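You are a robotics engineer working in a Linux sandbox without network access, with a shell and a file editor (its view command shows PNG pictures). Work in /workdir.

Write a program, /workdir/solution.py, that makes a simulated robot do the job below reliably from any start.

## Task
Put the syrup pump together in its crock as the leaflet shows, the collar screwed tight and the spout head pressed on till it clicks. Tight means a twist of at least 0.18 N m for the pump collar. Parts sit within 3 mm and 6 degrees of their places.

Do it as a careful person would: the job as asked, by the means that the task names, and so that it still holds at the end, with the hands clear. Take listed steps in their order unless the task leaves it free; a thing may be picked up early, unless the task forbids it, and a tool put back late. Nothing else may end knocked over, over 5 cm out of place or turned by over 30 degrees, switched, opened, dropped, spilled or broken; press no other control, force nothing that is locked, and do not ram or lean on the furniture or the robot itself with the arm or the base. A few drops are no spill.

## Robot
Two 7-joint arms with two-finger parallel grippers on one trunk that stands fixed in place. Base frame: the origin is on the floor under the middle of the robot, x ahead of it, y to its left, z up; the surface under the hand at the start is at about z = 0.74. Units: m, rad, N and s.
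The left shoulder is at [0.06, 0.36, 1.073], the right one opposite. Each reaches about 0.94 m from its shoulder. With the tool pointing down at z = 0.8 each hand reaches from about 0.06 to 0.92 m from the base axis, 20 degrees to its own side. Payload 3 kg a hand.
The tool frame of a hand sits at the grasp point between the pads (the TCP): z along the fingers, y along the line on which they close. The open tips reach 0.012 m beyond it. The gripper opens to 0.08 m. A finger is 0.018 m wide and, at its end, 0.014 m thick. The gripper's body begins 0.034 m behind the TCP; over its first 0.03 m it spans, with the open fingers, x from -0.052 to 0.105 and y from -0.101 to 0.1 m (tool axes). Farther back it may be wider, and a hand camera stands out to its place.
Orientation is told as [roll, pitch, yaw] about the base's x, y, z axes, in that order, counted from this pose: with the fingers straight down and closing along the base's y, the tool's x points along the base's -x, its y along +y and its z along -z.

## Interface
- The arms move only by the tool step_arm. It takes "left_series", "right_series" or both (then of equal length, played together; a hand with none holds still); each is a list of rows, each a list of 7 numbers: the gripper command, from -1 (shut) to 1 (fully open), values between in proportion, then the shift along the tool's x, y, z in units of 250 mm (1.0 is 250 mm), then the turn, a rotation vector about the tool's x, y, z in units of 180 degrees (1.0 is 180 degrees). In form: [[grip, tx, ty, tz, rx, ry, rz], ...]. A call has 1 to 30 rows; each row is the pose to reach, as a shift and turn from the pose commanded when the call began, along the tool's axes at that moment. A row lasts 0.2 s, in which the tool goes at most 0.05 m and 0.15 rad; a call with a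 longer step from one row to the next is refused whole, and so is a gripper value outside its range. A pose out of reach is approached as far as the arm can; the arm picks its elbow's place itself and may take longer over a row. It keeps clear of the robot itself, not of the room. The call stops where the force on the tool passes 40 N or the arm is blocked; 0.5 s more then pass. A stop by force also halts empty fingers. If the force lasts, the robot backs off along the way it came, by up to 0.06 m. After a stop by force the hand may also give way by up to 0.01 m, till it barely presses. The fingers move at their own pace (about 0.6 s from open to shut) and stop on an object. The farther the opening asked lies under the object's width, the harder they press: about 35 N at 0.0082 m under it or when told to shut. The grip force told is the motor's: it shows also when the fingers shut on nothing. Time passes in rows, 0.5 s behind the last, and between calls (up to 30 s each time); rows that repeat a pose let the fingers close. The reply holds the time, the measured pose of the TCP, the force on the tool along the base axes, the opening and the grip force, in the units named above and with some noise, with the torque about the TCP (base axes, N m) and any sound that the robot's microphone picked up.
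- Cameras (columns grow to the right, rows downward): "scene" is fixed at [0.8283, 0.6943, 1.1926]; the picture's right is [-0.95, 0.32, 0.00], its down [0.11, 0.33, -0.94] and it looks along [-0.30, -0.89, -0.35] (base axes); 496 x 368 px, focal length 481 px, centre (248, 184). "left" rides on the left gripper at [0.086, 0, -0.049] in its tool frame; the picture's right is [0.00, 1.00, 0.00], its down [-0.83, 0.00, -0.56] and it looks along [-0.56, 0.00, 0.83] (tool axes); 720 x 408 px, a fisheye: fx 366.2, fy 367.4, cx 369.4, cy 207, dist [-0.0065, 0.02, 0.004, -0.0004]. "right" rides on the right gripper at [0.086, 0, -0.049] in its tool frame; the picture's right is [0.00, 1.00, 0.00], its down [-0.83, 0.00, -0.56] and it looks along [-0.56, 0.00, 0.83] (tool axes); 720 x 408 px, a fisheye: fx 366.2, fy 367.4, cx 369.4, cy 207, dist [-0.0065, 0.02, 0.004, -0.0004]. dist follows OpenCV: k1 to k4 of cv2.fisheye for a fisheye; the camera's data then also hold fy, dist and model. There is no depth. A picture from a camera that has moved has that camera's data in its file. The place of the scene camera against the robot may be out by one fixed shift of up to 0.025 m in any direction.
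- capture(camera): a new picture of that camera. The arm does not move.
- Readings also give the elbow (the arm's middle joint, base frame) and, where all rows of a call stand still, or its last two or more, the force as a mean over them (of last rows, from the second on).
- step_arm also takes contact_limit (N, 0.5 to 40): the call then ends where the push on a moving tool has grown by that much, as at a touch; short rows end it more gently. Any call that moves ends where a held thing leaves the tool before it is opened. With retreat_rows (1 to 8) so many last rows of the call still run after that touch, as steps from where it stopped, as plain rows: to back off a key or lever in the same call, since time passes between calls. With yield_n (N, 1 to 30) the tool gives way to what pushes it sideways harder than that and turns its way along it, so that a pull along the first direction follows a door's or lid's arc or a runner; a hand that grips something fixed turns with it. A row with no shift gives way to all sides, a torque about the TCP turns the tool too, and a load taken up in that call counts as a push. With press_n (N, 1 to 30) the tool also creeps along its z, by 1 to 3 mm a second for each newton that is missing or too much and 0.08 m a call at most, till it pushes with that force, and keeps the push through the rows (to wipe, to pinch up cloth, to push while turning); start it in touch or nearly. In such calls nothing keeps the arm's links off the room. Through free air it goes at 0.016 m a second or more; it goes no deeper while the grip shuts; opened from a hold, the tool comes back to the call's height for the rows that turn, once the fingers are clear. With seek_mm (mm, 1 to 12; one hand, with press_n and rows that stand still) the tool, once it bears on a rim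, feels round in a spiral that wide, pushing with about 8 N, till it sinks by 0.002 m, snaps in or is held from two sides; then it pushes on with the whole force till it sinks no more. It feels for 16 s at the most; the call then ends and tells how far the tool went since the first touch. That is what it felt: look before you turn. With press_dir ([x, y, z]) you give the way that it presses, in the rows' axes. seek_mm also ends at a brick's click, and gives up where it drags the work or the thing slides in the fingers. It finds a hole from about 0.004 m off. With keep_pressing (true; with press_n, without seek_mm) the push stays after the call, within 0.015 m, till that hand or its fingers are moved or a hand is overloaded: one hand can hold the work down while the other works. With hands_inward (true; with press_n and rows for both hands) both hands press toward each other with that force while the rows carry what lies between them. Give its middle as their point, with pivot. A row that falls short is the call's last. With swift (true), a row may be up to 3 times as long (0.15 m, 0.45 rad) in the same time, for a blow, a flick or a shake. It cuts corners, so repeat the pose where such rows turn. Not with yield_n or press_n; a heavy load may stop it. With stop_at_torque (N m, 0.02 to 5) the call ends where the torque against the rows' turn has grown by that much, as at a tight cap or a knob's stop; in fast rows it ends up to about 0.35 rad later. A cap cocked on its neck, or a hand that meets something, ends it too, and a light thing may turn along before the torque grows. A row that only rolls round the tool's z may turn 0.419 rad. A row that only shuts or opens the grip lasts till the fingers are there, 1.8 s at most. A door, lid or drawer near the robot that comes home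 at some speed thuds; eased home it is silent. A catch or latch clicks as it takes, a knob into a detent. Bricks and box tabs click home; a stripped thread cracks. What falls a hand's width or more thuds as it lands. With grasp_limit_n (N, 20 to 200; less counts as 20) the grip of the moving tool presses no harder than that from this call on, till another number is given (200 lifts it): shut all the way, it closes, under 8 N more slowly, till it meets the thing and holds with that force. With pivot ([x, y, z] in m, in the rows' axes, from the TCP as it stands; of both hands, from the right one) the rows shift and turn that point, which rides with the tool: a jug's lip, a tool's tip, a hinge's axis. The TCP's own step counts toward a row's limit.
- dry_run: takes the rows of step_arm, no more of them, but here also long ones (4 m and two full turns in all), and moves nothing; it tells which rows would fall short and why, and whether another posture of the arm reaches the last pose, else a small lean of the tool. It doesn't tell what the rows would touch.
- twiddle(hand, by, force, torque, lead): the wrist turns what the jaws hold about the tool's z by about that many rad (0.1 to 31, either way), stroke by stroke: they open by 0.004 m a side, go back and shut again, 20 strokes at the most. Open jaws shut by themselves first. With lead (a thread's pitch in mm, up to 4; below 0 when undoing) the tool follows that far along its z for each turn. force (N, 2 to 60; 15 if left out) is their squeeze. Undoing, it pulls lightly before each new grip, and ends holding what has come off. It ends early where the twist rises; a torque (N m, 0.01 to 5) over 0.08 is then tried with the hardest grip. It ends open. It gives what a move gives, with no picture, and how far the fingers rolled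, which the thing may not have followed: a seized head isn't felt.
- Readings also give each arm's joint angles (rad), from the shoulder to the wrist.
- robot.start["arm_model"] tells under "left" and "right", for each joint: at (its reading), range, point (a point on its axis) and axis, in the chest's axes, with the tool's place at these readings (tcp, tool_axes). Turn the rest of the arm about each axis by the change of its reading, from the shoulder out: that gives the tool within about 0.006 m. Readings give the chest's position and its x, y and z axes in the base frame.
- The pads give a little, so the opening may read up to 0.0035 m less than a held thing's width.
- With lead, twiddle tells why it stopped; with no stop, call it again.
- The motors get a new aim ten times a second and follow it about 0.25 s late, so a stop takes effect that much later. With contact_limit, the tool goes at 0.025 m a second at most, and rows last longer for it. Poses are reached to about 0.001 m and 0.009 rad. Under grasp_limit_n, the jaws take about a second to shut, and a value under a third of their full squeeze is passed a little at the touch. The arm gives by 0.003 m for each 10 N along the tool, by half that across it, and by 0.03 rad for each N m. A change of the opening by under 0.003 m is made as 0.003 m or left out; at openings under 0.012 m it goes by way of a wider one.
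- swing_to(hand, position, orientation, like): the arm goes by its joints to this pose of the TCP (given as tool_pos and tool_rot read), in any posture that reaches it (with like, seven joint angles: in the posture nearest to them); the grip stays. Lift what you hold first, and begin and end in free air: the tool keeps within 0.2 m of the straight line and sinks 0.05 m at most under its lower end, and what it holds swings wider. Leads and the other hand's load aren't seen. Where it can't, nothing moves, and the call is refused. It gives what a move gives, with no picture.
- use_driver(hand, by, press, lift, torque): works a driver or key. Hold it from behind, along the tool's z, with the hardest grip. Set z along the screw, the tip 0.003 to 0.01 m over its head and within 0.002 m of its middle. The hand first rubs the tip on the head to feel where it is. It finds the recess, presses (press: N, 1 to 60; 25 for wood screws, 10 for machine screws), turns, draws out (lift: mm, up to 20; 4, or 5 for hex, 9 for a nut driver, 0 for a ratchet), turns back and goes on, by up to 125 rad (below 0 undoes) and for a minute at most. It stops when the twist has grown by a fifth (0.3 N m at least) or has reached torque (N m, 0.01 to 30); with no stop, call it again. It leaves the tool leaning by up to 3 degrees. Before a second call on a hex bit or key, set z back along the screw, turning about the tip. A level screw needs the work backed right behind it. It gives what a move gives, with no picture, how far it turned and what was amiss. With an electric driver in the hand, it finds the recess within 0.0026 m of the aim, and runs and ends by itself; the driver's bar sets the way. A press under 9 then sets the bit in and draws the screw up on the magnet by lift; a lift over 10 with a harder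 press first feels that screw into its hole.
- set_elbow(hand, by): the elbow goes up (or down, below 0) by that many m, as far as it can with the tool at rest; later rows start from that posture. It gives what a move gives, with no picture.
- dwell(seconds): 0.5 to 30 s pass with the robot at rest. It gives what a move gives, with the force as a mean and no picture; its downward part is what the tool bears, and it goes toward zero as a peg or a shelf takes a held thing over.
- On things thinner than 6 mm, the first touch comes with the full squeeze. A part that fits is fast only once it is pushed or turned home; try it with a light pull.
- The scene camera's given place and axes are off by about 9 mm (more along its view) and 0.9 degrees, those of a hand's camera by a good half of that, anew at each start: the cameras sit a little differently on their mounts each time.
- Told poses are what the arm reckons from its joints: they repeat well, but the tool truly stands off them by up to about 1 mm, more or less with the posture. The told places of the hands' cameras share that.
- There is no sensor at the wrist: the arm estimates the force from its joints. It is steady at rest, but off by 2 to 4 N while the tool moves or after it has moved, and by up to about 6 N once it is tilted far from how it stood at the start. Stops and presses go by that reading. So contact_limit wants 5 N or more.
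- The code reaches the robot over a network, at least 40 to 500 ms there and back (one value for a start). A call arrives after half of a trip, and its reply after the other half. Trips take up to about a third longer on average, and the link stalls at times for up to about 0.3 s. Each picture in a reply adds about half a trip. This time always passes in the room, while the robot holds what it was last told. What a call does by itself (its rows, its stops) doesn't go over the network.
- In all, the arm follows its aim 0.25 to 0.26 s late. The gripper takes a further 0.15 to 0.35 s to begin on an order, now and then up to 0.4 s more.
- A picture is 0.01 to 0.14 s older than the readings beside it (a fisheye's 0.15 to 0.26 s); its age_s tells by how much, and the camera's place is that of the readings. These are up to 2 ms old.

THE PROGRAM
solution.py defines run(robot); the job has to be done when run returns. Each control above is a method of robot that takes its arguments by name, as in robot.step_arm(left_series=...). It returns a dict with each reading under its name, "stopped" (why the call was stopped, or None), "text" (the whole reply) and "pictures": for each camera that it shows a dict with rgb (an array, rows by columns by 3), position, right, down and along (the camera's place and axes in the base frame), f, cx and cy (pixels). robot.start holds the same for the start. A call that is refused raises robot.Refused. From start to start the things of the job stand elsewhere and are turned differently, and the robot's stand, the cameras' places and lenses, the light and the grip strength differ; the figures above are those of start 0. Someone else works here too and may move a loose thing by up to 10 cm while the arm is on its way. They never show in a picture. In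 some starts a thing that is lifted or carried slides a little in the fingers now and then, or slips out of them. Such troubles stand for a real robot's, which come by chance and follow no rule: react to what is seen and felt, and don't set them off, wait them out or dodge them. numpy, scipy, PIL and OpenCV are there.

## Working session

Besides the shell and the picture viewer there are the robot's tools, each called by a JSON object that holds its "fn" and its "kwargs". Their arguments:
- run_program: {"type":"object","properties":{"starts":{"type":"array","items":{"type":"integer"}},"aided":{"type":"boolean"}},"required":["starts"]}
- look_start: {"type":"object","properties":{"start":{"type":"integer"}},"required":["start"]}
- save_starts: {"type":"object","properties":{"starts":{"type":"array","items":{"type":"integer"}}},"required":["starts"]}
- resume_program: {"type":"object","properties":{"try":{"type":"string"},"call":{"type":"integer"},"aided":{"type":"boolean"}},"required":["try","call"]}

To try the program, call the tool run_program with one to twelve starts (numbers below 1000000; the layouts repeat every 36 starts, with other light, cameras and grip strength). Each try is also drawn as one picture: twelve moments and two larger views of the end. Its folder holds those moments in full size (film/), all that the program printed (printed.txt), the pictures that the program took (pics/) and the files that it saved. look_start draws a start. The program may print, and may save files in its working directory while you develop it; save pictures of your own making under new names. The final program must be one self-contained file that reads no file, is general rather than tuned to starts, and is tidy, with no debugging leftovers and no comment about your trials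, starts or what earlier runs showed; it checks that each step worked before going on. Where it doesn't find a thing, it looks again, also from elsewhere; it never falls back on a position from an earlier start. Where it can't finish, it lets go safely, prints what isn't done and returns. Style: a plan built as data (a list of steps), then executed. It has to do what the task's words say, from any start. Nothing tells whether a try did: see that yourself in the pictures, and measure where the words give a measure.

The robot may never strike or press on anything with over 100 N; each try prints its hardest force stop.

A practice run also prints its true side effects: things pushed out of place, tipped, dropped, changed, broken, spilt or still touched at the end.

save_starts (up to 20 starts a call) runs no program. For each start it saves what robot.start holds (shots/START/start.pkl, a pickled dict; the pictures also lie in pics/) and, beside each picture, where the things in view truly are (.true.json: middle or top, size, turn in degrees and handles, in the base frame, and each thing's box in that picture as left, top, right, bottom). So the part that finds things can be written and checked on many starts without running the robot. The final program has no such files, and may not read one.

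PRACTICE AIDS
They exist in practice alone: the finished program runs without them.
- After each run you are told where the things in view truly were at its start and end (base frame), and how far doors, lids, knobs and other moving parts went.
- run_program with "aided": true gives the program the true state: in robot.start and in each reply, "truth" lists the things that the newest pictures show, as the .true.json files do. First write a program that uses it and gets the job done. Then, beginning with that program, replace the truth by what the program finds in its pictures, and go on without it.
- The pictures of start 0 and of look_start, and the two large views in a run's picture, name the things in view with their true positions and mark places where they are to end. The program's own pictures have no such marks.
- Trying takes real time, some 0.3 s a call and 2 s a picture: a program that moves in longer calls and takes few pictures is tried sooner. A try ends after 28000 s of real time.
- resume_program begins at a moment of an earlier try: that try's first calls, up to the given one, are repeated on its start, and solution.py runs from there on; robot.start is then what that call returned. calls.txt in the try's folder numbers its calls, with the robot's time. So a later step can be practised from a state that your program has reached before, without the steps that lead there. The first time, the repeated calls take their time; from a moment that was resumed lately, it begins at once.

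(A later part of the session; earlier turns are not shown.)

```bash
cd /workdir; cat src/30_view.py src/40_shape.py src/50_parts.py
```

```text
# ---------------------------------------------------------------- pictures


def sample(image, pixels):
    """The image's values at pixels of any array shape; zero outside it."""
    flat = pixels.reshape(-1, 2).astype(np.float32)
    padded = np.pad(flat, ((0, -len(flat) % 256 or 256), (0, 0))).reshape(-1, 256, 2)
    values = cv2.remap(image, padded, None, cv2.INTER_LINEAR)
    return values.reshape(-1, *image.shape[2:])[:len(flat)].reshape(pixels.shape[:-1] + image.shape[2:])


def slopes_of(image):
    return np.array([cv2.Sobel(image, cv2.CV_32F, k, 1 - k, scale=1 / 8) for k in (1, 0)])


def doubled(normals):
    """The cosine and sine of twice each normal's angle, which are the same for either side of an edge."""
    return np.stack([normals[..., 0] ** 2 - normals[..., 1] ** 2, 2 * normals[..., 0] * normals[..., 1]], -1)


def edges_of(image, faint):
    """At each pixel of a colour image the edge's strength (0 to 1) times its doubled normal."""
    slopes = np.moveaxis(slopes_of(image), 0, -1)
    return doubled(slopes).sum(2) / ((slopes ** 2).sum((2, 3)) + faint ** 2)[..., None]


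class View:
    """A picture of a hand's fisheye camera."""

    def __init__(self, picture, arm):
        self.arm = arm
        self.hand = arm.frame
        self.told = frame_with(picture["position"], [picture[axis] for axis in ("right", "down", "along")])
        self.focal = np.array([picture["f"], picture["fy"]])
        self.middle = np.array([picture["cx"], picture["cy"]])
        self.bend = [*picture["dist"][::-1], 1.0]
        self.rgb = picture["rgb"]
        self.open = np.zeros(self.rgb.shape[:2], np.uint8)
        self.open[4:-4, 4:-4] = 1
        for box in hand_boxes(arm.opening)[len(HAND_BOXES):]:
            corners = np.stack(np.meshgrid(*[np.linspace(low - 0.001, high + 0.001, 3) for low, high in box]), -1)
            self.cover(carry(self.hand, corners.reshape(-1, 3)))

    @property
    def frame(self):
        return self.told @ self.arm.mount

    def lens(self, points):
        """Pixels of points given in the camera's frame."""
        across = np.hypot(points[..., 0], points[..., 1]) + 1e-12
        angle = np.arctan2(across, points[..., 2])
        return points[..., :2] * (angle * np.polyval(self.bend, angle ** 2) / across)[..., None] * self.focal + self.middle

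    def project(self, points):
        return self.lens(carry(inv(self.frame), points))

    def cover(self, points):
        """Marks the hull of these points as hidden."""
        cv2.fillConvexPoly(self.open, cv2.convexHull(self.project(points).round().astype(np.int32)), 0)

    def without(self, bodies):
        """The same view with these bodies hidden."""
        rest = copy(self)
        rest.open = self.open.copy()
        for body in bodies:
            rest.cover(body.surface())
        rest.open = cv2.erode(rest.open, None, iterations=2)
        return rest

    def shows(self, pixels):
        return sample(self.open, pixels) > 0

    @cached_property
    def smooth(self):
        return cv2.GaussianBlur(self.rgb.astype(np.float32), (0, 0), 0.7)

    @cached_property
    def grain(self):
        """The colour gradient, per pixel, that noise alone makes."""
        return float(np.percentile(norm(np.gradient(self.smooth, axis=1), axis=2), 50)) + 0.3

    @cached_property
    def edges(self):
        return edges_of(self.smooth, 4 * self.grain) * self.open[..., None]

    @cached_property
    def colours(self):
        """Hue, saturation and value, with the table as white."""
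        pale = self.smooth[::4, ::4].reshape(-1, 3)
        pale = pale[pale.min(1) >= min(0.7, np.percentile(pale.min(1) / (pale.max(1) + 1), 80)) * pale.max(1)]
        pale = pale[pale[:, 1] >= np.median(pale[:, 1])] + 1
        white = np.median(pale / pale[:, 1:2], axis=0) * np.median(pale[:, 1])
        return cv2.cvtColor(self.smooth / white, cv2.COLOR_RGB2HSV)


class Patch:
    """A square of the table, cut into cells."""

    def __init__(self, middle, half, cell):
        self.cell, self.count = cell, 6 * int(np.ceil(half / cell / 3))
        fine = (np.arange(self.count) - (self.count - 1) / 2) * cell
        self.points, self.coarse = (
            np.stack([*np.meshgrid(middle[0] + steps, middle[1] + steps), np.full((len(steps),) * 2, TABLE_Z)], -1)
            for steps in (fine, fine.reshape(-1, 6).mean(1)))

    def seen_in(self, view, image, height):
        """The image as it falls on the cells at this height over the table, and which cells the view shows."""
        pixels = cv2.resize(view.project(self.coarse + height * UP).astype(np.float32), (self.count,) * 2)
        return cv2.remap(image, pixels, None, cv2.INTER_LINEAR), cv2.remap(view.open, pixels, None, cv2.INTER_NEAREST)
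# ---------------------------------------------------------------- shapes and their outlines


def circle(count):
    angles = np.linspace(0, 2 * np.pi, count, endpoint=False)
    return np.column_stack([np.cos(angles), np.sin(angles), 0 * angles])


class Lathe:
    """A round solid. Its profile lists (radius, height) in mm, from the bottom up the outside and down the inside.

    Only the corners listed in creases show as lines on the solid; the others show where they bound it.
    """

    def __init__(self, *profile, creases=(), seat=np.eye(4)):
        self.profile = np.array(profile, float) / 1000
        self.creases, self.seat = creases, seat

    @cached_property
    def surface(self):
        rings = []
        for start, end in zip(self.profile, self.profile[1:]):
            for radius, height in np.linspace(start, end, int(norm(end - start) / 0.005) + 2):
                rings.append(radius * circle(int(2 * np.pi * radius / 0.005) + 4) + height * UP)
        return np.vstack(rings)

    def hides(self, points, eye):
        """Whether the solid lies between the points and the eye, all in its own frame."""
        rays = unit(eye - points)
        slope = np.where(np.abs(rays[:, 2:]) < 1e-4, 1e-4, rays[:, 2:])
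        (radius, height), (widen, rise) = self.profile[:-1].T, np.diff(self.profile, axis=0).T
        start, pace = (height - points[:, 2:]) / slope, rise / slope
        first = points[:, None, :2] + start[..., None] * rays[:, None, :2]
        drift = pace[..., None] * rays[:, None, :2]
        a = (drift ** 2).sum(2) - widen ** 2 + 1e-15
        b = (first * drift).sum(2) - radius * widen
        c = (first ** 2).sum(2) - radius ** 2
        root = np.sqrt(np.maximum(b * b - a * c, 0))
        shares = np.stack([-b - root, -b + root]) / a
        return ((root > 0) & (shares >= 0) & (shares <= 1) & (start + shares * pace > 0.0007)).any((0, 2))

    def outline(self, eye, spacing):
        """Points and tangents of the rims, and of the lines where the sides turn away from the eye."""
        points, tangents = [], []
        sides = np.diff(self.profile, axis=0)
        for k, (radius, height) in enumerate(self.profile[:-1]):
            if radius > 0:
                outward = circle(int(np.clip(2 * np.pi * radius / spacing, 16, 120)))
                facing = [rise * (outward @ eye - radius) > widen * (eye[2] - height) for widen, rise in sides[[k - 1, k]]]
                outward = outward[(facing[0] != facing[1]) | (k in self.creases)]
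                points.append(radius * outward + height * UP)
                tangents.append(np.cross(UP, outward))
        for (r0, z0), (r1, z1) in zip(self.profile, self.profile[1:]):
            cosine = (r0 + (r1 - r0) * (eye[2] - z0) / (z1 - z0)) / (np.hypot(*eye[:2]) + 1e-9) if z1 > z0 else 2
            if abs(cosine) < 1:
                count = int(np.clip(round(np.hypot(r1 - r0, z1 - z0) / spacing), 1, 30))
                shares = (np.arange(count)[:, None] + 0.5) / count
                for angle in np.arctan2(eye[1], eye[0]) + np.array([-1, 1]) * np.arccos(cosine):
                    low, high = (np.array([r * np.cos(angle), r * np.sin(angle), z]) for r, z in ((r0, z0), (r1, z1)))
                    points.append(low + shares * (high - low))
                    tangents.append(np.tile(unit(high - low), (count, 1)))
        return np.vstack(points or [np.zeros((0, 3))]), np.vstack(tangents or [np.zeros((0, 3))])


class Sphere(Lathe):
    def __init__(self, radius):
        super().__init__(*[(radius * np.sin(angle), radius - radius * np.cos(angle)) for angle in np.linspace(0, np.pi, 9)])
        self.radius = radius / 1000

    def outline(self, eye, spacing):
        toward = unit(eye - self.radius * UP)
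        outward = Rotation.align_vectors(toward, UP)[0].apply(circle(24))
        return self.radius * (UP + outward), np.cross(toward, outward)


class Box:
    """A solid that only has to be avoided, told by points all over its top and on that top's rim."""
    seat = np.eye(4)

    def __init__(self, back, front, half, height):
        along, across = np.meshgrid(np.linspace(back, front, int((front - back) / 0.004)), np.linspace(-half, half, int(half / 0.002)))
        top = np.dstack([along, across, np.full_like(along, height)])
        self.rim, self.surface = np.vstack([top[0, ::2], top[-1, ::2], top[::2, 0], top[::2, -1]]), top.reshape(-1, 3)


@dataclass
class Body:
    """A thing made of solids, and its frame, whose origin is the middle of its foot."""
    solids: tuple
    frame: np.ndarray

    @property
    def foot(self):
        return self.frame[:3, 3]

    @property
    def top(self):
        return carry(self.frame, self.solids[0].profile[:, 1].max() * UP)

    @property
    def middle(self):
        return (self.foot + self.top) / 2

    @property
    def tilt(self):
        return np.arccos(np.clip(self.frame[2, 2], -1, 1))

    def at(self, frame):
        return Body(self.solids, frame)

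    def moved(self, shift=(0, 0, 0), turn=(0, 0, 0)):
        """The body, turned about its middle and shifted, both in base axes."""
        return self.at(frame_of(self.middle + shift, turn) @ frame_of(-self.middle) @ self.frame)

    def joined(self, other):
        """This body with the other one fixed to it."""
        added = [copy(solid) for solid in other.solids]
        for solid in added:
            solid.seat = inv(self.frame) @ other.frame @ solid.seat
        return Body((*self.solids, *added), self.frame)

    def surface(self):
        return np.vstack([carry(self.frame @ solid.seat, solid.surface) for solid in self.solids])

    def hides(self, points, eye):
        hidden = np.zeros(len(points), bool)
        for solid in self.solids:
            inward = inv(self.frame @ solid.seat)
            hidden |= solid.hides(carry(inward, points), carry(inward, eye))
        return hidden

    def contour(self, eye, spacing):
        """Points and tangents of the outline for this eye, hidden or not, in the body's frame."""
        points, tangents = [], []
        for solid in self.solids:
            own = solid.outline(carry(inv(self.frame @ solid.seat), eye), spacing)
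            points.append(carry(solid.seat, own[0]))
            tangents.append(own[1] @ solid.seat[:3, :3].T)
        return np.vstack(points), np.vstack(tangents)

    def outline(self, view, others=()):
        """The visible outline: points in the body's frame, their pixels, and the normals there in the picture."""
        eye = view.frame[:3, 3]
        points, tangents = self.contour(eye, 3 * norm(eye - self.foot) / view.focal[0])
        placed = carry(self.frame, points)
        pixels = view.project(placed)
        along = unit(view.project(carry(self.frame, points + 1e-4 * tangents)) - pixels)
        seen = view.shows(pixels)
        for body in (self, *others):
            seen[seen] = ~body.hides(placed[seen], eye)
        return points[seen], pixels[seen], along[seen, ::-1] * [1, -1]


def edge_match(view, pixels, normals, blur=0.0):
    """How well the picture has edges (0 to 1) at these pixels across these normals."""
    edges = cv2.GaussianBlur(view.edges, (0, 0), blur) if blur else view.edges
    return (sample(edges, pixels) * doubled(normals)).sum(-1)


def nearest_edges(view, pixels, normals, reach):
    """How far along each normal the best edge within reach lies, in pixels, and how clear it is (0 to 1)."""
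    steps = np.arange(-reach - 1, reach + 1.1, 0.5)
    sideways = normals[:, None, None, ::-1] * [-1, 1] * np.array([-1, 0, 1])[:, None]
    colours = sample(view.smooth, pixels[:, None, None] + steps[:, None, None] * normals[:, None, None] + sideways).mean(2)
    slope = norm(colours[:, 2:] - colours[:, :-2], axis=2)
    before, here, after = slope[:, :-2], slope[:, 1:-1], slope[:, 2:]
    clear = here ** 2 / (here ** 2 + (4 * view.grain) ** 2) * ((here >= before) & (here > after))
    best = (clear * np.sqrt(here) / (1 + 2 * (steps[2:-2] / reach) ** 2)).argmax(1)
    pick = np.arange(len(pixels)), best
    bend = np.minimum(before[pick] - 2 * here[pick] + after[pick], -1e-6)
    return steps[2:-2][best] + np.clip(0.25 * (before[pick] - after[pick]) / bend, -0.5, 0.5), clear[pick]


def fit_edges(views, arrange, spread, reaches, others=()):
    """Finds the numbers for which the outline lies on the pictures' edges.

    arrange(numbers) returns the body and may also set a camera's mount; spread tells how far from zero each number
    is likely to be. Returns the body and the share of its outline that has an edge.
    """
    numbers, share = np.zeros(len(spread)), 0.0
    for reach in reaches:
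        body = arrange(numbers * spread)
        marks, weights = [], []
        for view in views:
            points, pixels, normals = body.outline(view, others)
            offsets, clear = nearest_edges(view, pixels, normals, reach)
            marks.append((view, points, pixels + offsets[:, None] * normals, normals))
            weights.append(clear)
        weights = np.concatenate(weights)
        if len(weights) < 8:
            return body, 0.0

        def misses(trial):
            frame = arrange(trial * spread).frame
            return np.concatenate([((view.project(carry(frame, points)) - found) * normals).sum(1) for view, points, found, normals in marks])

        miss = misses(numbers)
        slopes = np.column_stack([(misses(numbers + 1e-3 * one) - miss) * 1e3 for one in np.eye(len(spread))])
        change = np.zeros(len(spread))
        for scale in np.geomspace(reach, max(reach / 5, 0.4), 6):
            trust = weights / (1 + ((miss + slopes @ change) / scale) ** 2) ** 2
            change = -np.linalg.solve(slopes.T * trust @ slopes + np.eye(len(spread)), slopes.T * trust @ miss + numbers)
        numbers = numbers + change
        share = float(np.mean(weights * (np.abs(miss + slopes @ change) < 1.0)))
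    return arrange(numbers * spread), share


def slide_to_edges(views, body, ways, within, others=()):
    """Tries shifts of the body along these ways, up to within m, and returns it at the one that suits the edges best."""
    pixel = min(norm(view.frame[:3, 3] - body.foot) / view.focal[0] for view in views)
    step = max(pixel, within / 16)
    steps = np.arange(-within, within + step / 2, step)
    shifts = np.stack(np.meshgrid(*[steps] * len(ways)), -1).reshape(-1, len(ways))
    total = np.zeros(len(shifts))
    for view in views:
        points, pixels, normals = body.outline(view, others)
        placed = carry(body.frame, points)
        moves = np.stack([(view.project(placed + 1e-3 * way) - pixels) * 1e3 for way in ways])
        total += edge_match(view, pixels + np.tensordot(shifts, moves, 1), normals, 0.5 * step / pixel).sum(1)
    return body.moved(shifts[total.argmax()] @ ways)
# ---------------------------------------------------------------- the things of the job


def tinted(hue, spread, least, most=1.5):
    """Rates each pixel from 0 to 1: how near it is to this hue, with a saturation from least to most."""
    def rate(view):
        hues, saturations, _ = cv2.split(view.colours)
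        off = np.abs((hues - hue + 180) % 360 - 180)
        return ramp(off, 2 * spread, spread) * ramp(saturations, 0.6 * least, least) * ramp(saturations, most + 0.1, most)
    return rate


def dark(most):
    """Rates each pixel from 0 to 1: how near it is to a grey no lighter than most."""
    def rate(view):
        _, saturations, values = cv2.split(view.colours)
        return ramp(values, most + 0.15, most) * ramp(saturations * values, 0.09, 0.05)
    return rate


def colourless(view):
    return ramp(view.colours[..., 1], 0.25, 0.15)


def glittering(view):
    """Rates each pixel from 0 to 1: how grey the picture is around it, and how busy in all directions."""
    _, saturations, values = cv2.split(view.colours)
    along_x, along_y = slopes_of(np.log(values + 0.1))
    xx, yy, xy, tint, light = (cv2.GaussianBlur(image, (0, 0), 2) for image in (
        along_x ** 2, along_y ** 2, along_x * along_y, saturations * values, values))
    busy = np.sqrt(np.maximum((xx + yy) / 2 - np.hypot((xx - yy) / 2, xy), 0))
    return ramp(busy, 0.012, 0.04) * ramp(tint, 0.12, 0.07) * ramp(light, 0.25, 0.4)


@lru_cache(32)
def rated(view, colour):
    return colour(view) * view.open


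@dataclass(frozen=True)
class Kind:
    name: str
    solids: tuple
    colour: object = colourless  # rates the pixels of a view
    spot: tuple = ()  # the level discs or rings where that colour shows: inner radius, outer radius, heights
    falls: tuple = ()  # how else it may come to rest: its turn about its axis and its tilt, in degrees
    stands: tuple = (0.0,)  # how far over the table it may stand
    vague: float = 0.008  # how far off the first guess at its place may be
    perches: tuple = ()  # how far over the table it may come to lie on other things
    plain: bool = False  # its outside is as grey as shadows are, and only its mouth has the colour


POST = 0.016  # the height at which the seal waits on its post
CROCK = Kind("crock", (Lathe((0, 0), (51, 0), (56, 6), (56, 102), (52, 110), (23.4, 120), (23.4, 138), (21.25, 138),
                             (21.25, 135), (17, 135), (17, 113), (0, 113), creases=(4, 7, 9)),),
             tinted(42, 7, 0.18, 0.45), (0.028, 0.052, 0.112), vague=0.03)
SEAL = Kind("neck seal", (Lathe((16.2, 0), (20.4, 0), (20.4, 5.7), (16.2, 5.7), (16.2, 0), creases=(2, 3)),),
            tinted(4, 6, 0.4), (0.0165, 0.0205, 0.004), ((0, 25), (0, 55), (0, 90)), (0.0, POST),
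            perches=(0.04, 0.065, 0.09, 0.115))
BARREL = Kind("barrel", (Lathe((0, 0), (5.5, 0), (5.5, 13), (15, 17), (16, 22), (16, 108), (22.5, 108), (22.5, 111), (21.5, 112),
                               (14.5, 112), (13.3, 110.7), (13.3, 40), (0, 40), creases=(8, 10)),),
              dark(0.25), (0, 0.012, 0.111), ((0, 85.7),), vague=0.016, plain=True)
BALL = Kind("ball", (Sphere(8),), tinted(223, 10, 0.4), (0, 0.007, 0.008))
SPRING = Kind("spring", (Lathe((0, 0), (11.7, 1), (11.7, 49), (0, 50)),), glittering, (0, 0.010, 0.012, 0.027, 0.042), ((0, 90),))
PLUNGER = Kind("plunger", (Lathe((0, 0), (12.5, 0), (12.5, 14), (5.9, 14), (5.9, 66.5), (4, 67), (4, 78), (3, 79), (0, 79), creases=(2,)),),
               tinted(44, 6, 0.6), (0, 0.006, 0.015, 0.04, 0.065), ((0, 97.5),))
COLLAR = Kind("collar", (Lathe((24, 0), (27.5, 0), (27.5, 23.6), (6.5, 23.6), (6.5, 20), (24, 20), (24, 0), creases=(2, 3)),),
              dark(0.5), (0.008, 0.027, 0.02), ((0, 90), (0, 180)))
RING = Kind("portion ring", (Lathe((7, 0), (13, 0), (13, 14.7), (7, 14.7), (7, 0), creases=(2, 3)),),
            tinted(127, 10, 0.3), (0.007, 0.013, 0.012), ((0, 90),))
SPOUT = Kind("spout head", (Lathe((0, 1), (4.4, 1), (4.4, 0), (16, 0), (16, 26), (18, 26.5), (14.8, 31), (0, 31), creases=(2, 6)),
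                            Lathe((0, 17), (4, 18), (4, 62), (0, 65), seat=frame_of((0, 0, 0.019), (0, np.pi / 2, 0))),
                            Lathe((0, 0), (3.6, 2), (3.6, 14), (0, 17), seat=frame_of((0.063, 0, 0.019), (0, 2.45, 0)))),
             tinted(19, 6, 0.28), (0, 0.017, 0.025), ((77, 85.7), (-77, 85.7), (0, 180)))

# The stands that the parts dry on. The block's origin is under its high end, the rest's under the seal's post.
BLOCK = Kind("block", (Box(-0.03, 0.03, 0.03, 0.05), Box(0.03, 0.14, 0.03, 0.018)))
REST = Kind("rest", (Box(-0.092, -0.032, 0.025, 0.015), Box(-0.032, 0.028, 0.025, 0.005), Lathe((19, 0), (19, 16))))
```

```bash
cd /workdir; cat src/55_find.py src/57_room.py src/60_plan.py
```

```text
# ---------------------------------------------------------------- finding things

LEVEL = np.eye(3)[:2]
TOPPLED, UPSIDE_DOWN = 0.9, 2.4


def on_post(seal):
    return seal.tilt < 0.12 and abs(seal.foot[2] - TABLE_Z - POST) < 0.004


def grounded(body):
    """The body as it is turned, on the table at the origin."""
    return body.moved((*-body.middle[:2], TABLE_Z - body.surface()[:, 2].min()))


def fallen(kind, fall):
    return grounded(Body(kind.solids, frame_of(turn=(0, np.radians(fall[1]), 0)) @ frame_of(turn=np.radians(fall[0]) * UP)))


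def colour_map(views, kind, patch, heights):
    """For each cell, how much of the kind's colour the views see there at these heights."""
    total, count = np.zeros((2, patch.count, patch.count), np.float32)
    for view in views:
        for height in heights:
            rates, shown = patch.seen_in(view, rated(view, kind.colour), height)
            total += rates * shown
            count += shown
    return total / np.maximum(count, len(heights) * min(len(views), 2))


def standing_spots(views, kind, stand, patch, count=6):
    """Bodies that stand at this height where the kind's colour shows in the kind's size."""
    inner, outer, *heights = kind.spot
    steps = np.arange(-int((outer + 0.016) / patch.cell), int((outer + 0.016) / patch.cell) + 1) * patch.cell
    radii = np.hypot(*np.meshgrid(steps, steps))
    inside = (radii >= inner) & (radii <= outer)
    outside = (radii > outer + 0.005) & (radii < outer + 0.016) | (radii < inner - 0.005)
    ratings = cv2.filter2D(colour_map(views, kind, patch, stand + np.array(heights)), -1, inside / inside.sum() - outside / outside.sum())
    peaks = (ratings == cv2.dilate(ratings, inside.astype(np.uint8) | (radii < inner + 0.006))) & (ratings > 0.15)
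    return [Body(kind.solids, frame_of(foot + stand * UP)) for foot in patch.points[peaks][np.argsort(-ratings[peaks])[:count]]]


def fallen_spots(views, kind, fall, patch, count=6):
    """Bodies that lie on the table in this way, where their outline from above and their colour suit the views."""
    body = fallen(kind, fall)
    height = body.middle[2] - TABLE_Z
    edges, seen = np.zeros((patch.count, patch.count, 2), np.float32), 2.0
    for view in views:
        level, shown = patch.seen_in(view, view.smooth, height)
        shown = cv2.erode(shown, None)[..., None]
        edges, seen = edges + edges_of(level, 5 * view.grain) * shown, seen + shown
    layers = np.dstack([cv2.GaussianBlur(edges / seen, (0, 0), 1), colour_map(views, kind, patch, [height])]).astype(np.float32)
    points, tangents = body.contour(2 * UP, patch.cell)
    if kind.plain:  # a shiny tube is streaked all over along its axis
        points = np.vstack([points, body.solids[0].surface])
        tangents = np.vstack([tangents, np.tile(UP, (len(points) - len(tangents), 1))])
    bare = ~body.hides(carry(body.frame, points), 2 * UP)

    def summed(layer, places, weights):
        kernel = np.zeros((81, 81), np.float32)
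        np.add.at(kernel, tuple(np.round(places[:, 1::-1].T / patch.cell).astype(int) + 40), weights / len(places))
        return cv2.filter2D(layers[..., layer], -1, kernel)

    def rate(turned):
        normals = doubled(np.cross(UP, tangents[bare] @ turned.frame[:3, :3].T))
        outline = sum(summed(k, carry(turned.frame, points[bare]), normals[:, k]) for k in (0, 1))
        return outline if kind.plain else outline * summed(2, turned.surface(), 1.0)

    bodies = [body.moved(turn=yaw * UP) for yaw in np.arange(48) * np.pi / 24]
    ratings = np.array([rate(turned) for turned in bodies])
    best = ratings.max(0)
    peaks = np.argwhere((best == cv2.dilate(best, np.ones((19, 19)))) & (best > 0.1 * best.max()))
    return [bodies[ratings[:, row, column].argmax()].moved(patch.points[row, column] * [1, 1, 0], yaw * UP)
            for row, column in peaks[np.argsort(-best[tuple(peaks.T)])[:count]] for yaw in (0, np.pi)]


def best_views(views, body, others, count=6):
    """The views that show most of the body's outline."""
    views = [view for view in views if view.shows(view.project(body.middle))]
    lengths = [len(body.outline(view, others)[0]) / norm(view.frame[:3, 3] - body.middle) for view in views]
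    return [views[k] for k in np.argsort(lengths)[::-1][:count] if lengths[k] > 0]


def outline_match(views, body, others=()):
    """How well the pictures' edges follow the body's outline, from 0 to 1."""
    matches = np.concatenate([edge_match(view, *body.outline(view, others)[1:]) for view in views])
    return float(matches.sum() / max(len(matches), 12))


def colour_share(views, colour, points):
    """The share of the points at which the views see this colour."""
    pixels = np.array([view.project(points) for view in views])
    coloured = sum(sample(rated(view, colour), at).sum() for view, at in zip(views, pixels))
    return coloured / max(sum(view.shows(at).sum() for view, at in zip(views, pixels)), 1)


def likeness(views, kind, body, others=()):
    """How well both the body's outline and the kind's colour suit the views, from 0 to 1."""
    return outline_match(views, body, others) * (1 if kind.plain else ramp(colour_share(views, kind.colour, body.surface()), 0, 0.4))


def turned_to_colour(views, body):
    """The spout head, turned about its axis so that its tube lies where the views see its colour."""
    tube = carry(SPOUT.solids[1].seat, np.linspace(0.024, 0.06, 8)[:, None] * UP)
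    frames = [body.frame @ frame_of(turn=angle * UP) for angle in np.arange(0, 2 * np.pi, 0.02)]
    points, head = np.array([carry(frame, tube) for frame in frames]), Body(body.solids[:1], body.frame)
    ratings = sum(sample(rated(view, SPOUT.colour) * view.without([head]).open, view.project(points)).mean(1) for view in views)
    narrow, broad = (ndimage.gaussian_filter1d(ratings, width, mode="wrap") for width in (3, 20))
    return body.at(frames[(narrow - broad).argmax()])


def tipped_to_colour(views, seal):
    """The seal, shifted and tipped in any way, so that its wall lies where the views see its colour."""
    seal = seal.at(frame_of(seal.middle - norm(seal.middle - seal.foot) * UP))
    cube = np.stack(np.meshgrid(*[np.linspace(-1, 1, 7)] * 3), -1).reshape(-1, 3)
    for within, most, blur in ((0.015, 1.5, 5), (0.005, 0.3, 2), (0.0017, 0.1, 1)):
        turns = [share * most * way @ seal.frame[:3, :3].T for share in np.linspace(0, 1, 7) for way in circle(int(24 * share) + 1)]
        walls = np.array([carry(seal.moved(turn=turn).frame, 0.0183 * circle(20) + 0.003 * UP) for turn in turns])
        points = within * cube[:, None, None] + walls
        ratings = sum(sample(cv2.GaussianBlur(rated(view, SEAL.colour), (0, 0), blur), view.project(points)).mean(-1) for view in views)
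        shift, turn = np.unravel_index(ratings.argmax(), ratings.shape)
        seal = seal.moved(within * cube[shift], turns[turn])
    return seal.at(seal.frame @ frame_of(0.0057 * UP, (np.pi, 0, 0))) if seal.tilt > np.pi / 2 else seal


def fit_pose(views, kind, body, others=(), free=False):
    """The body, moved a little on its support so that it suits the views; if free, also lifted and tipped."""
    yaw = 0.05 if kind is SPOUT or body.tilt > 0.2 else 0.0
    spread = np.array([0.002, 0.002, 0.002 * free, 0.03 * free, 0.03 * free, yaw])
    return fit_edges(views, lambda n: body.moved(n[:3], n[3:]), spread, (8, 5, 3, 2, 2) if free else (4, 2, 2), others)[0]


def fit_seal(views, seal, others):
    """The seal as it lies near this place, which may be aslant; on the table and on its post it lies level."""
    seal = fit_pose(views, SEAL, tipped_to_colour(views, seal), others, free=True)
    for stand in SEAL.stands:
        if seal.tilt < 0.1 and abs(seal.foot[2] - TABLE_Z - stand) < 0.002:
            return fit_pose(views, SEAL, seal.at(frame_of((*seal.foot[:2], TABLE_Z + stand))), others)
    return seal


def settle(views, kind, body, within, others=()):
    """The body, shifted on its support by up to within m so that it suits the views."""
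    return fit_pose(views, kind, slide_to_edges(views, body, LEVEL, within, others), others)


def search(views, kind, patch, others=(), or_fallen=False):
    """The places where the kind may stand, or also lie, best first, each as a rating from 0 to 1 and a body."""
    bodies = [body for stand in kind.stands + kind.perches * or_fallen for body in standing_spots(views, kind, stand, patch)]
    bodies += [body for fall in kind.falls if or_fallen for body in fallen_spots(views, kind, fall, patch)]
    found = []
    for body in bodies:
        near = best_views(views, body, others)
        if near and kind is SPOUT and body.tilt < TOPPLED:
            body = turned_to_colour(near, body.at(slide_to_edges(near, Body(body.solids[:1], body.frame), LEVEL, kind.vague, others).frame))
        if near:
            body = settle(near, kind, body, kind.vague, others)
            found.append((likeness(near, kind, body, others) * min(len(near), 2) / 2, body))
    return sorted(found, key=lambda entry: -entry[0])


def label_bearing(views, crock):
    """The direction in which the crock's dark label faces, and how clearly it shows (0 to 1)."""
    outward = circle(720)
    points = crock.foot + 0.056 * outward + np.array([0.034, 0.038, 0.070, 0.074])[:, None, None] * UP
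    total, weight = np.zeros((2, len(outward)))
    for view in views:
        pixels = view.project(points)
        facing = ramp((unit(view.frame[:3, 3] - points) * outward).sum(-1), 0.1, 0.3) * view.shows(pixels)
        values = sample(view.colours[..., 2], pixels)
        beside = sample(view.colours[..., 2], view.project(points[:1] + 0.056 * UP))
        total += (facing * (2 * ramp(values / (beside + 0.01), 0.75, 0.5) - 1)).sum(0)
        weight += facing.sum(0)
    ratings = ndimage.uniform_filter1d(total / np.maximum(weight, 2), 201, mode="wrap")
    best = ndimage.gaussian_filter1d(ratings, 3, mode="wrap").argmax()
    return bearing(outward[best]), ratings[best]


def blue_patches(view, barrel):
    """How unevenly blue the barrel's bore is, in grey levels. The ball lies too deep to be lit, but it tints the wall."""
    mouth = barrel.top - 0.001 * UP + np.multiply.outer(np.arange(0.002, 0.012, 0.001), circle(40))
    red, _, blue = sample(cv2.GaussianBlur(view.smooth, (0, 0), 2), view.project(mouth)).reshape(-1, 3).T
    return np.std(blue - np.polyval(np.polyfit(red, blue, 1), red))
# ---------------------------------------------------------------- what else is on the table


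def agreed_edges(views, patch):
    """The points over the patch at which the views see the same edge, and how well they agree (0 to 1)."""
    images = [np.log(view.smooth.mean(2) + 20) for view in views]
    points, scores = [], []
    for height in np.arange(0, 0.28, 0.004):
        total = np.zeros((2, patch.count, patch.count), np.float32)
        count = total[0] + 5
        for view, image in zip(views, images):
            level, shown = patch.seen_in(view, image, height)
            shown = cv2.erode(shown, None)
            slope = slopes_of(level)
            total += slope * (shown / np.sqrt((slope ** 2).sum(0) + 0.015 ** 2))
            count += shown
        score = cv2.GaussianBlur((total ** 2).sum(0) / count ** 2, (0, 0), 0.8)
        if height == 0:
            score *= 1.15  # soft shadows suit any height; give them to the table
        points.append(patch.points[score > 0.17] + height * UP)
        scores.append(score[score > 0.17])
    return np.vstack(points), np.concatenate(scores)


def lumps_of(points):
    """For each point, the number of the lump that it belongs to, and that lump's size."""
    cells = ((points - points.min(0, initial=1)) / [0.012, 0.012, 0.02]).astype(int).T
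    filled = np.zeros(cells.max(1, initial=0) + 1)
    filled[tuple(cells)] = 1
    lumps = ndimage.label(filled, np.ones((3, 3, 3)))[0][tuple(cells)]
    return lumps, np.bincount(lumps)[lumps]


def standing_points(views, patch):
    """Points on whatever stands on the patch: the best edge along each line of sight, in lumps that reach the table."""
    points, scores = agreed_edges(views, patch)
    wins, seen = np.zeros((2, len(points)))
    for view in views:
        pixels = view.project(points)
        shown = view.shows(pixels)
        cells = tuple(pixels[shown].round().astype(int).T[::-1])
        best = np.zeros(view.open.shape, np.float32)
        np.maximum.at(best, cells, scores[shown])
        wins[shown] += scores[shown] >= 0.93 * cv2.dilate(best, None)[cells]
        seen += shown
    points = points[(wins >= np.maximum(0.55 * seen, 4)) & (points[:, 2] > TABLE_Z + 0.002)]
    lumps, sizes = lumps_of(points)
    return points[np.isin(lumps, lumps[points[:, 2] < TABLE_Z + 0.06]) & (sizes >= 25)]


def locate_stand(stand, points, origins):
    """The stand, at the one of these origins where its rims lie best on the points, and how well they do (0 to 1)."""
    cell = np.array([0.002, 0.002, 0.004])
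    corner = np.append(origins.min(0)[:2] - 0.16, TABLE_Z) - cell / 2
    shape = np.append((np.ptp(origins, axis=0)[:2] + 0.32) // cell[:2], 16).astype(int)
    volume = np.histogramdd((points - corner) / cell, shape, [(0, count) for count in shape])[0]
    volume = np.tanh(3 * ndimage.gaussian_filter(volume, (1, 1, 0.5)))
    rims = np.vstack([box.rim for box in stand.solids[:2]])

    def best(feet, yaws, order):
        ratings = np.array([ndimage.map_coordinates(volume, ((feet[:, None] + carry(frame_of(turn=yaw * UP), rims) - corner) / cell - 0.5).T,
                                                    order=order).mean(0) for yaw in yaws])
        turn, place = np.unravel_index(ratings.argmax(), ratings.shape)
        return feet[place], yaws[turn], ratings.max()

    foot, yaw, _ = best(origins, np.arange(0, 2 * np.pi, 0.06), 0)
    foot, yaw, rating = best(Patch(foot, 0.004, 0.0007).points.reshape(-1, 3), yaw + np.linspace(-0.08, 0.08, 17), 1)
    return Body(stand.solids, frame_of(foot, yaw * UP)), rating


def stands_among(points, middle, seal):
    """The stands that show among the standing points, by kind."""
    origins = Patch(middle, 0.48, 0.004).points.reshape(-1, 3)
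    level = points[np.abs(points[:, 2] - TABLE_Z - 0.05) < 0.003]
    places = {BLOCK: origins[cKDTree(level[:, :2]).query(origins[:, :2], distance_upper_bound=0.022)[0] < 1],
              REST: np.array([[*seal.foot[:2], TABLE_Z]] if seal and on_post(seal) else [])}
    found = {stand: locate_stand(stand, points, origins) for stand, origins in places.items() if len(origins)}
    for stand, (body, rating) in found.items(): note("stand", stand.name, rating, body.foot, np.degrees(bearing(body.frame[:3, 0])))
    return {stand: body for stand, (body, rating) in found.items() if rating > 0.18}


def clutter_among(points, known):
    """The points that belong to nothing known, without small lumps. What is tall may go on above what was seen."""
    points = points[cKDTree(known[:, :2]).query(points[:, :2])[0] > 0.018]
    points = points[lumps_of(points)[1] >= 120]
    tall = points[points[:, 2] > TABLE_Z + 0.16]
    return np.vstack([points, tall * [1, 1, 0] + (TABLE_Z + 0.28) * UP])
# ---------------------------------------------------------------- the plan


@dataclass(frozen=True)
class Step:
    """How one part is fitted. Heights and widths are in m."""
    kind: Kind
    finish: str  # "set down", "centre", "push home", "drop in", "screw tight", "click on", "lay aside" or "tip up"
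    tips: float  # the fingertips' height over the part's foot
    gape: float  # the jaws' opening around the part
    widths: tuple  # the least and the most that they are open when they hold it
    seat: float = 0.0  # the part's foot over the crock's, when it is home
    short: float = 0.001  # how far over its seat the part is when the hand has lowered it
    play: float = 0.003  # how much sooner than that it may come to a stop
    guide: Kind = CROCK  # the thing on whose axis it goes
    squeeze: float = 40.0  # in N
    push: float = TOUCH  # in N, the most with which it is lowered


PLAN = [
    Step(SEAL, "centre", tips=0.0006, gape=0.058, widths=(0.014, 0.024), seat=0.135, short=0.0024, play=0.007, squeeze=20.0),
    Step(BARREL, "push home", tips=0.1035, gape=0.066, widths=(0.041, 0.047), seat=0.0335, short=0.0015, push=15.0),
    Step(BALL, "drop in", tips=0.0025, gape=0.032, widths=(0.011, 0.018), seat=0.055, short=0.091, guide=BARREL),
    Step(SPRING, "drop in", tips=0.038, gape=0.042, widths=(0.02, 0.026), seat=0.06, short=0.05, guide=BARREL),
    Step(PLUNGER, "set down", tips=0.046, gape=0.036, widths=(0.009, 0.014), seat=0.11, guide=BARREL),
    Step(COLLAR, "screw tight", tips=0.0175, gape=0.076, widths=(0.05, 0.057), seat=0.1274, short=0.009),
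    Step(RING, "set down", tips=0.003, gape=0.044, widths=(0.022, 0.028), seat=0.151, short=0.0),
    Step(SPOUT, "click on", tips=0.0105, gape=0.056, widths=(0.03, 0.038), seat=0.177, short=0.0087),
]

# The jaws can't get hold of the seal round its post. It is tipped up there, taken by its wall and laid flat on the table first.
TIP_UP = Step(SEAL, "tip up", tips=-0.0002, gape=0.009, widths=())  # so wide that the seal can't slip over the fingers
BY_WALL = Step(SEAL, "lay aside", tips=0.0006, gape=0.02, widths=(0.002, 0.01), squeeze=20.0)
ACROSS = Step(SEAL, "lay aside", tips=0.0006, gape=0.058, widths=(0.003, 0.024), squeeze=20.0)

# These parts are taken in another way if they lie on their sides, as they would swing round between the fingers.
LYING = {step.kind: step for step in (
    Step(BARREL, "drop in", tips=0.067, gape=0.058, widths=(0.028, 0.035), short=0.048, play=0.012, push=15.0),
    Step(PLUNGER, "lay aside", tips=0.036, gape=0.044, widths=(0.009, 0.014)),
    Step(SPOUT, "lay aside", tips=-0.004, gape=0.056, widths=(0.03, 0.038), short=0.0055),
)}

# Where the crock or the block leaves the hand no room at a part, it is slid this far aside, once at the most.
SLIDE = 0.037
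SLIDE_BLOCK = Step(BLOCK, "lay aside", tips=0.032, gape=0.08, widths=(0.055, 0.064))
SLIDE_BY_NECK = Step(CROCK, "lay aside", tips=0.125, gape=0.076, widths=(0.042, 0.05))
SLIDE_BY_COLLAR = Step(CROCK, "lay aside", tips=0.1455, gape=0.076, widths=(0.05, 0.057))
```

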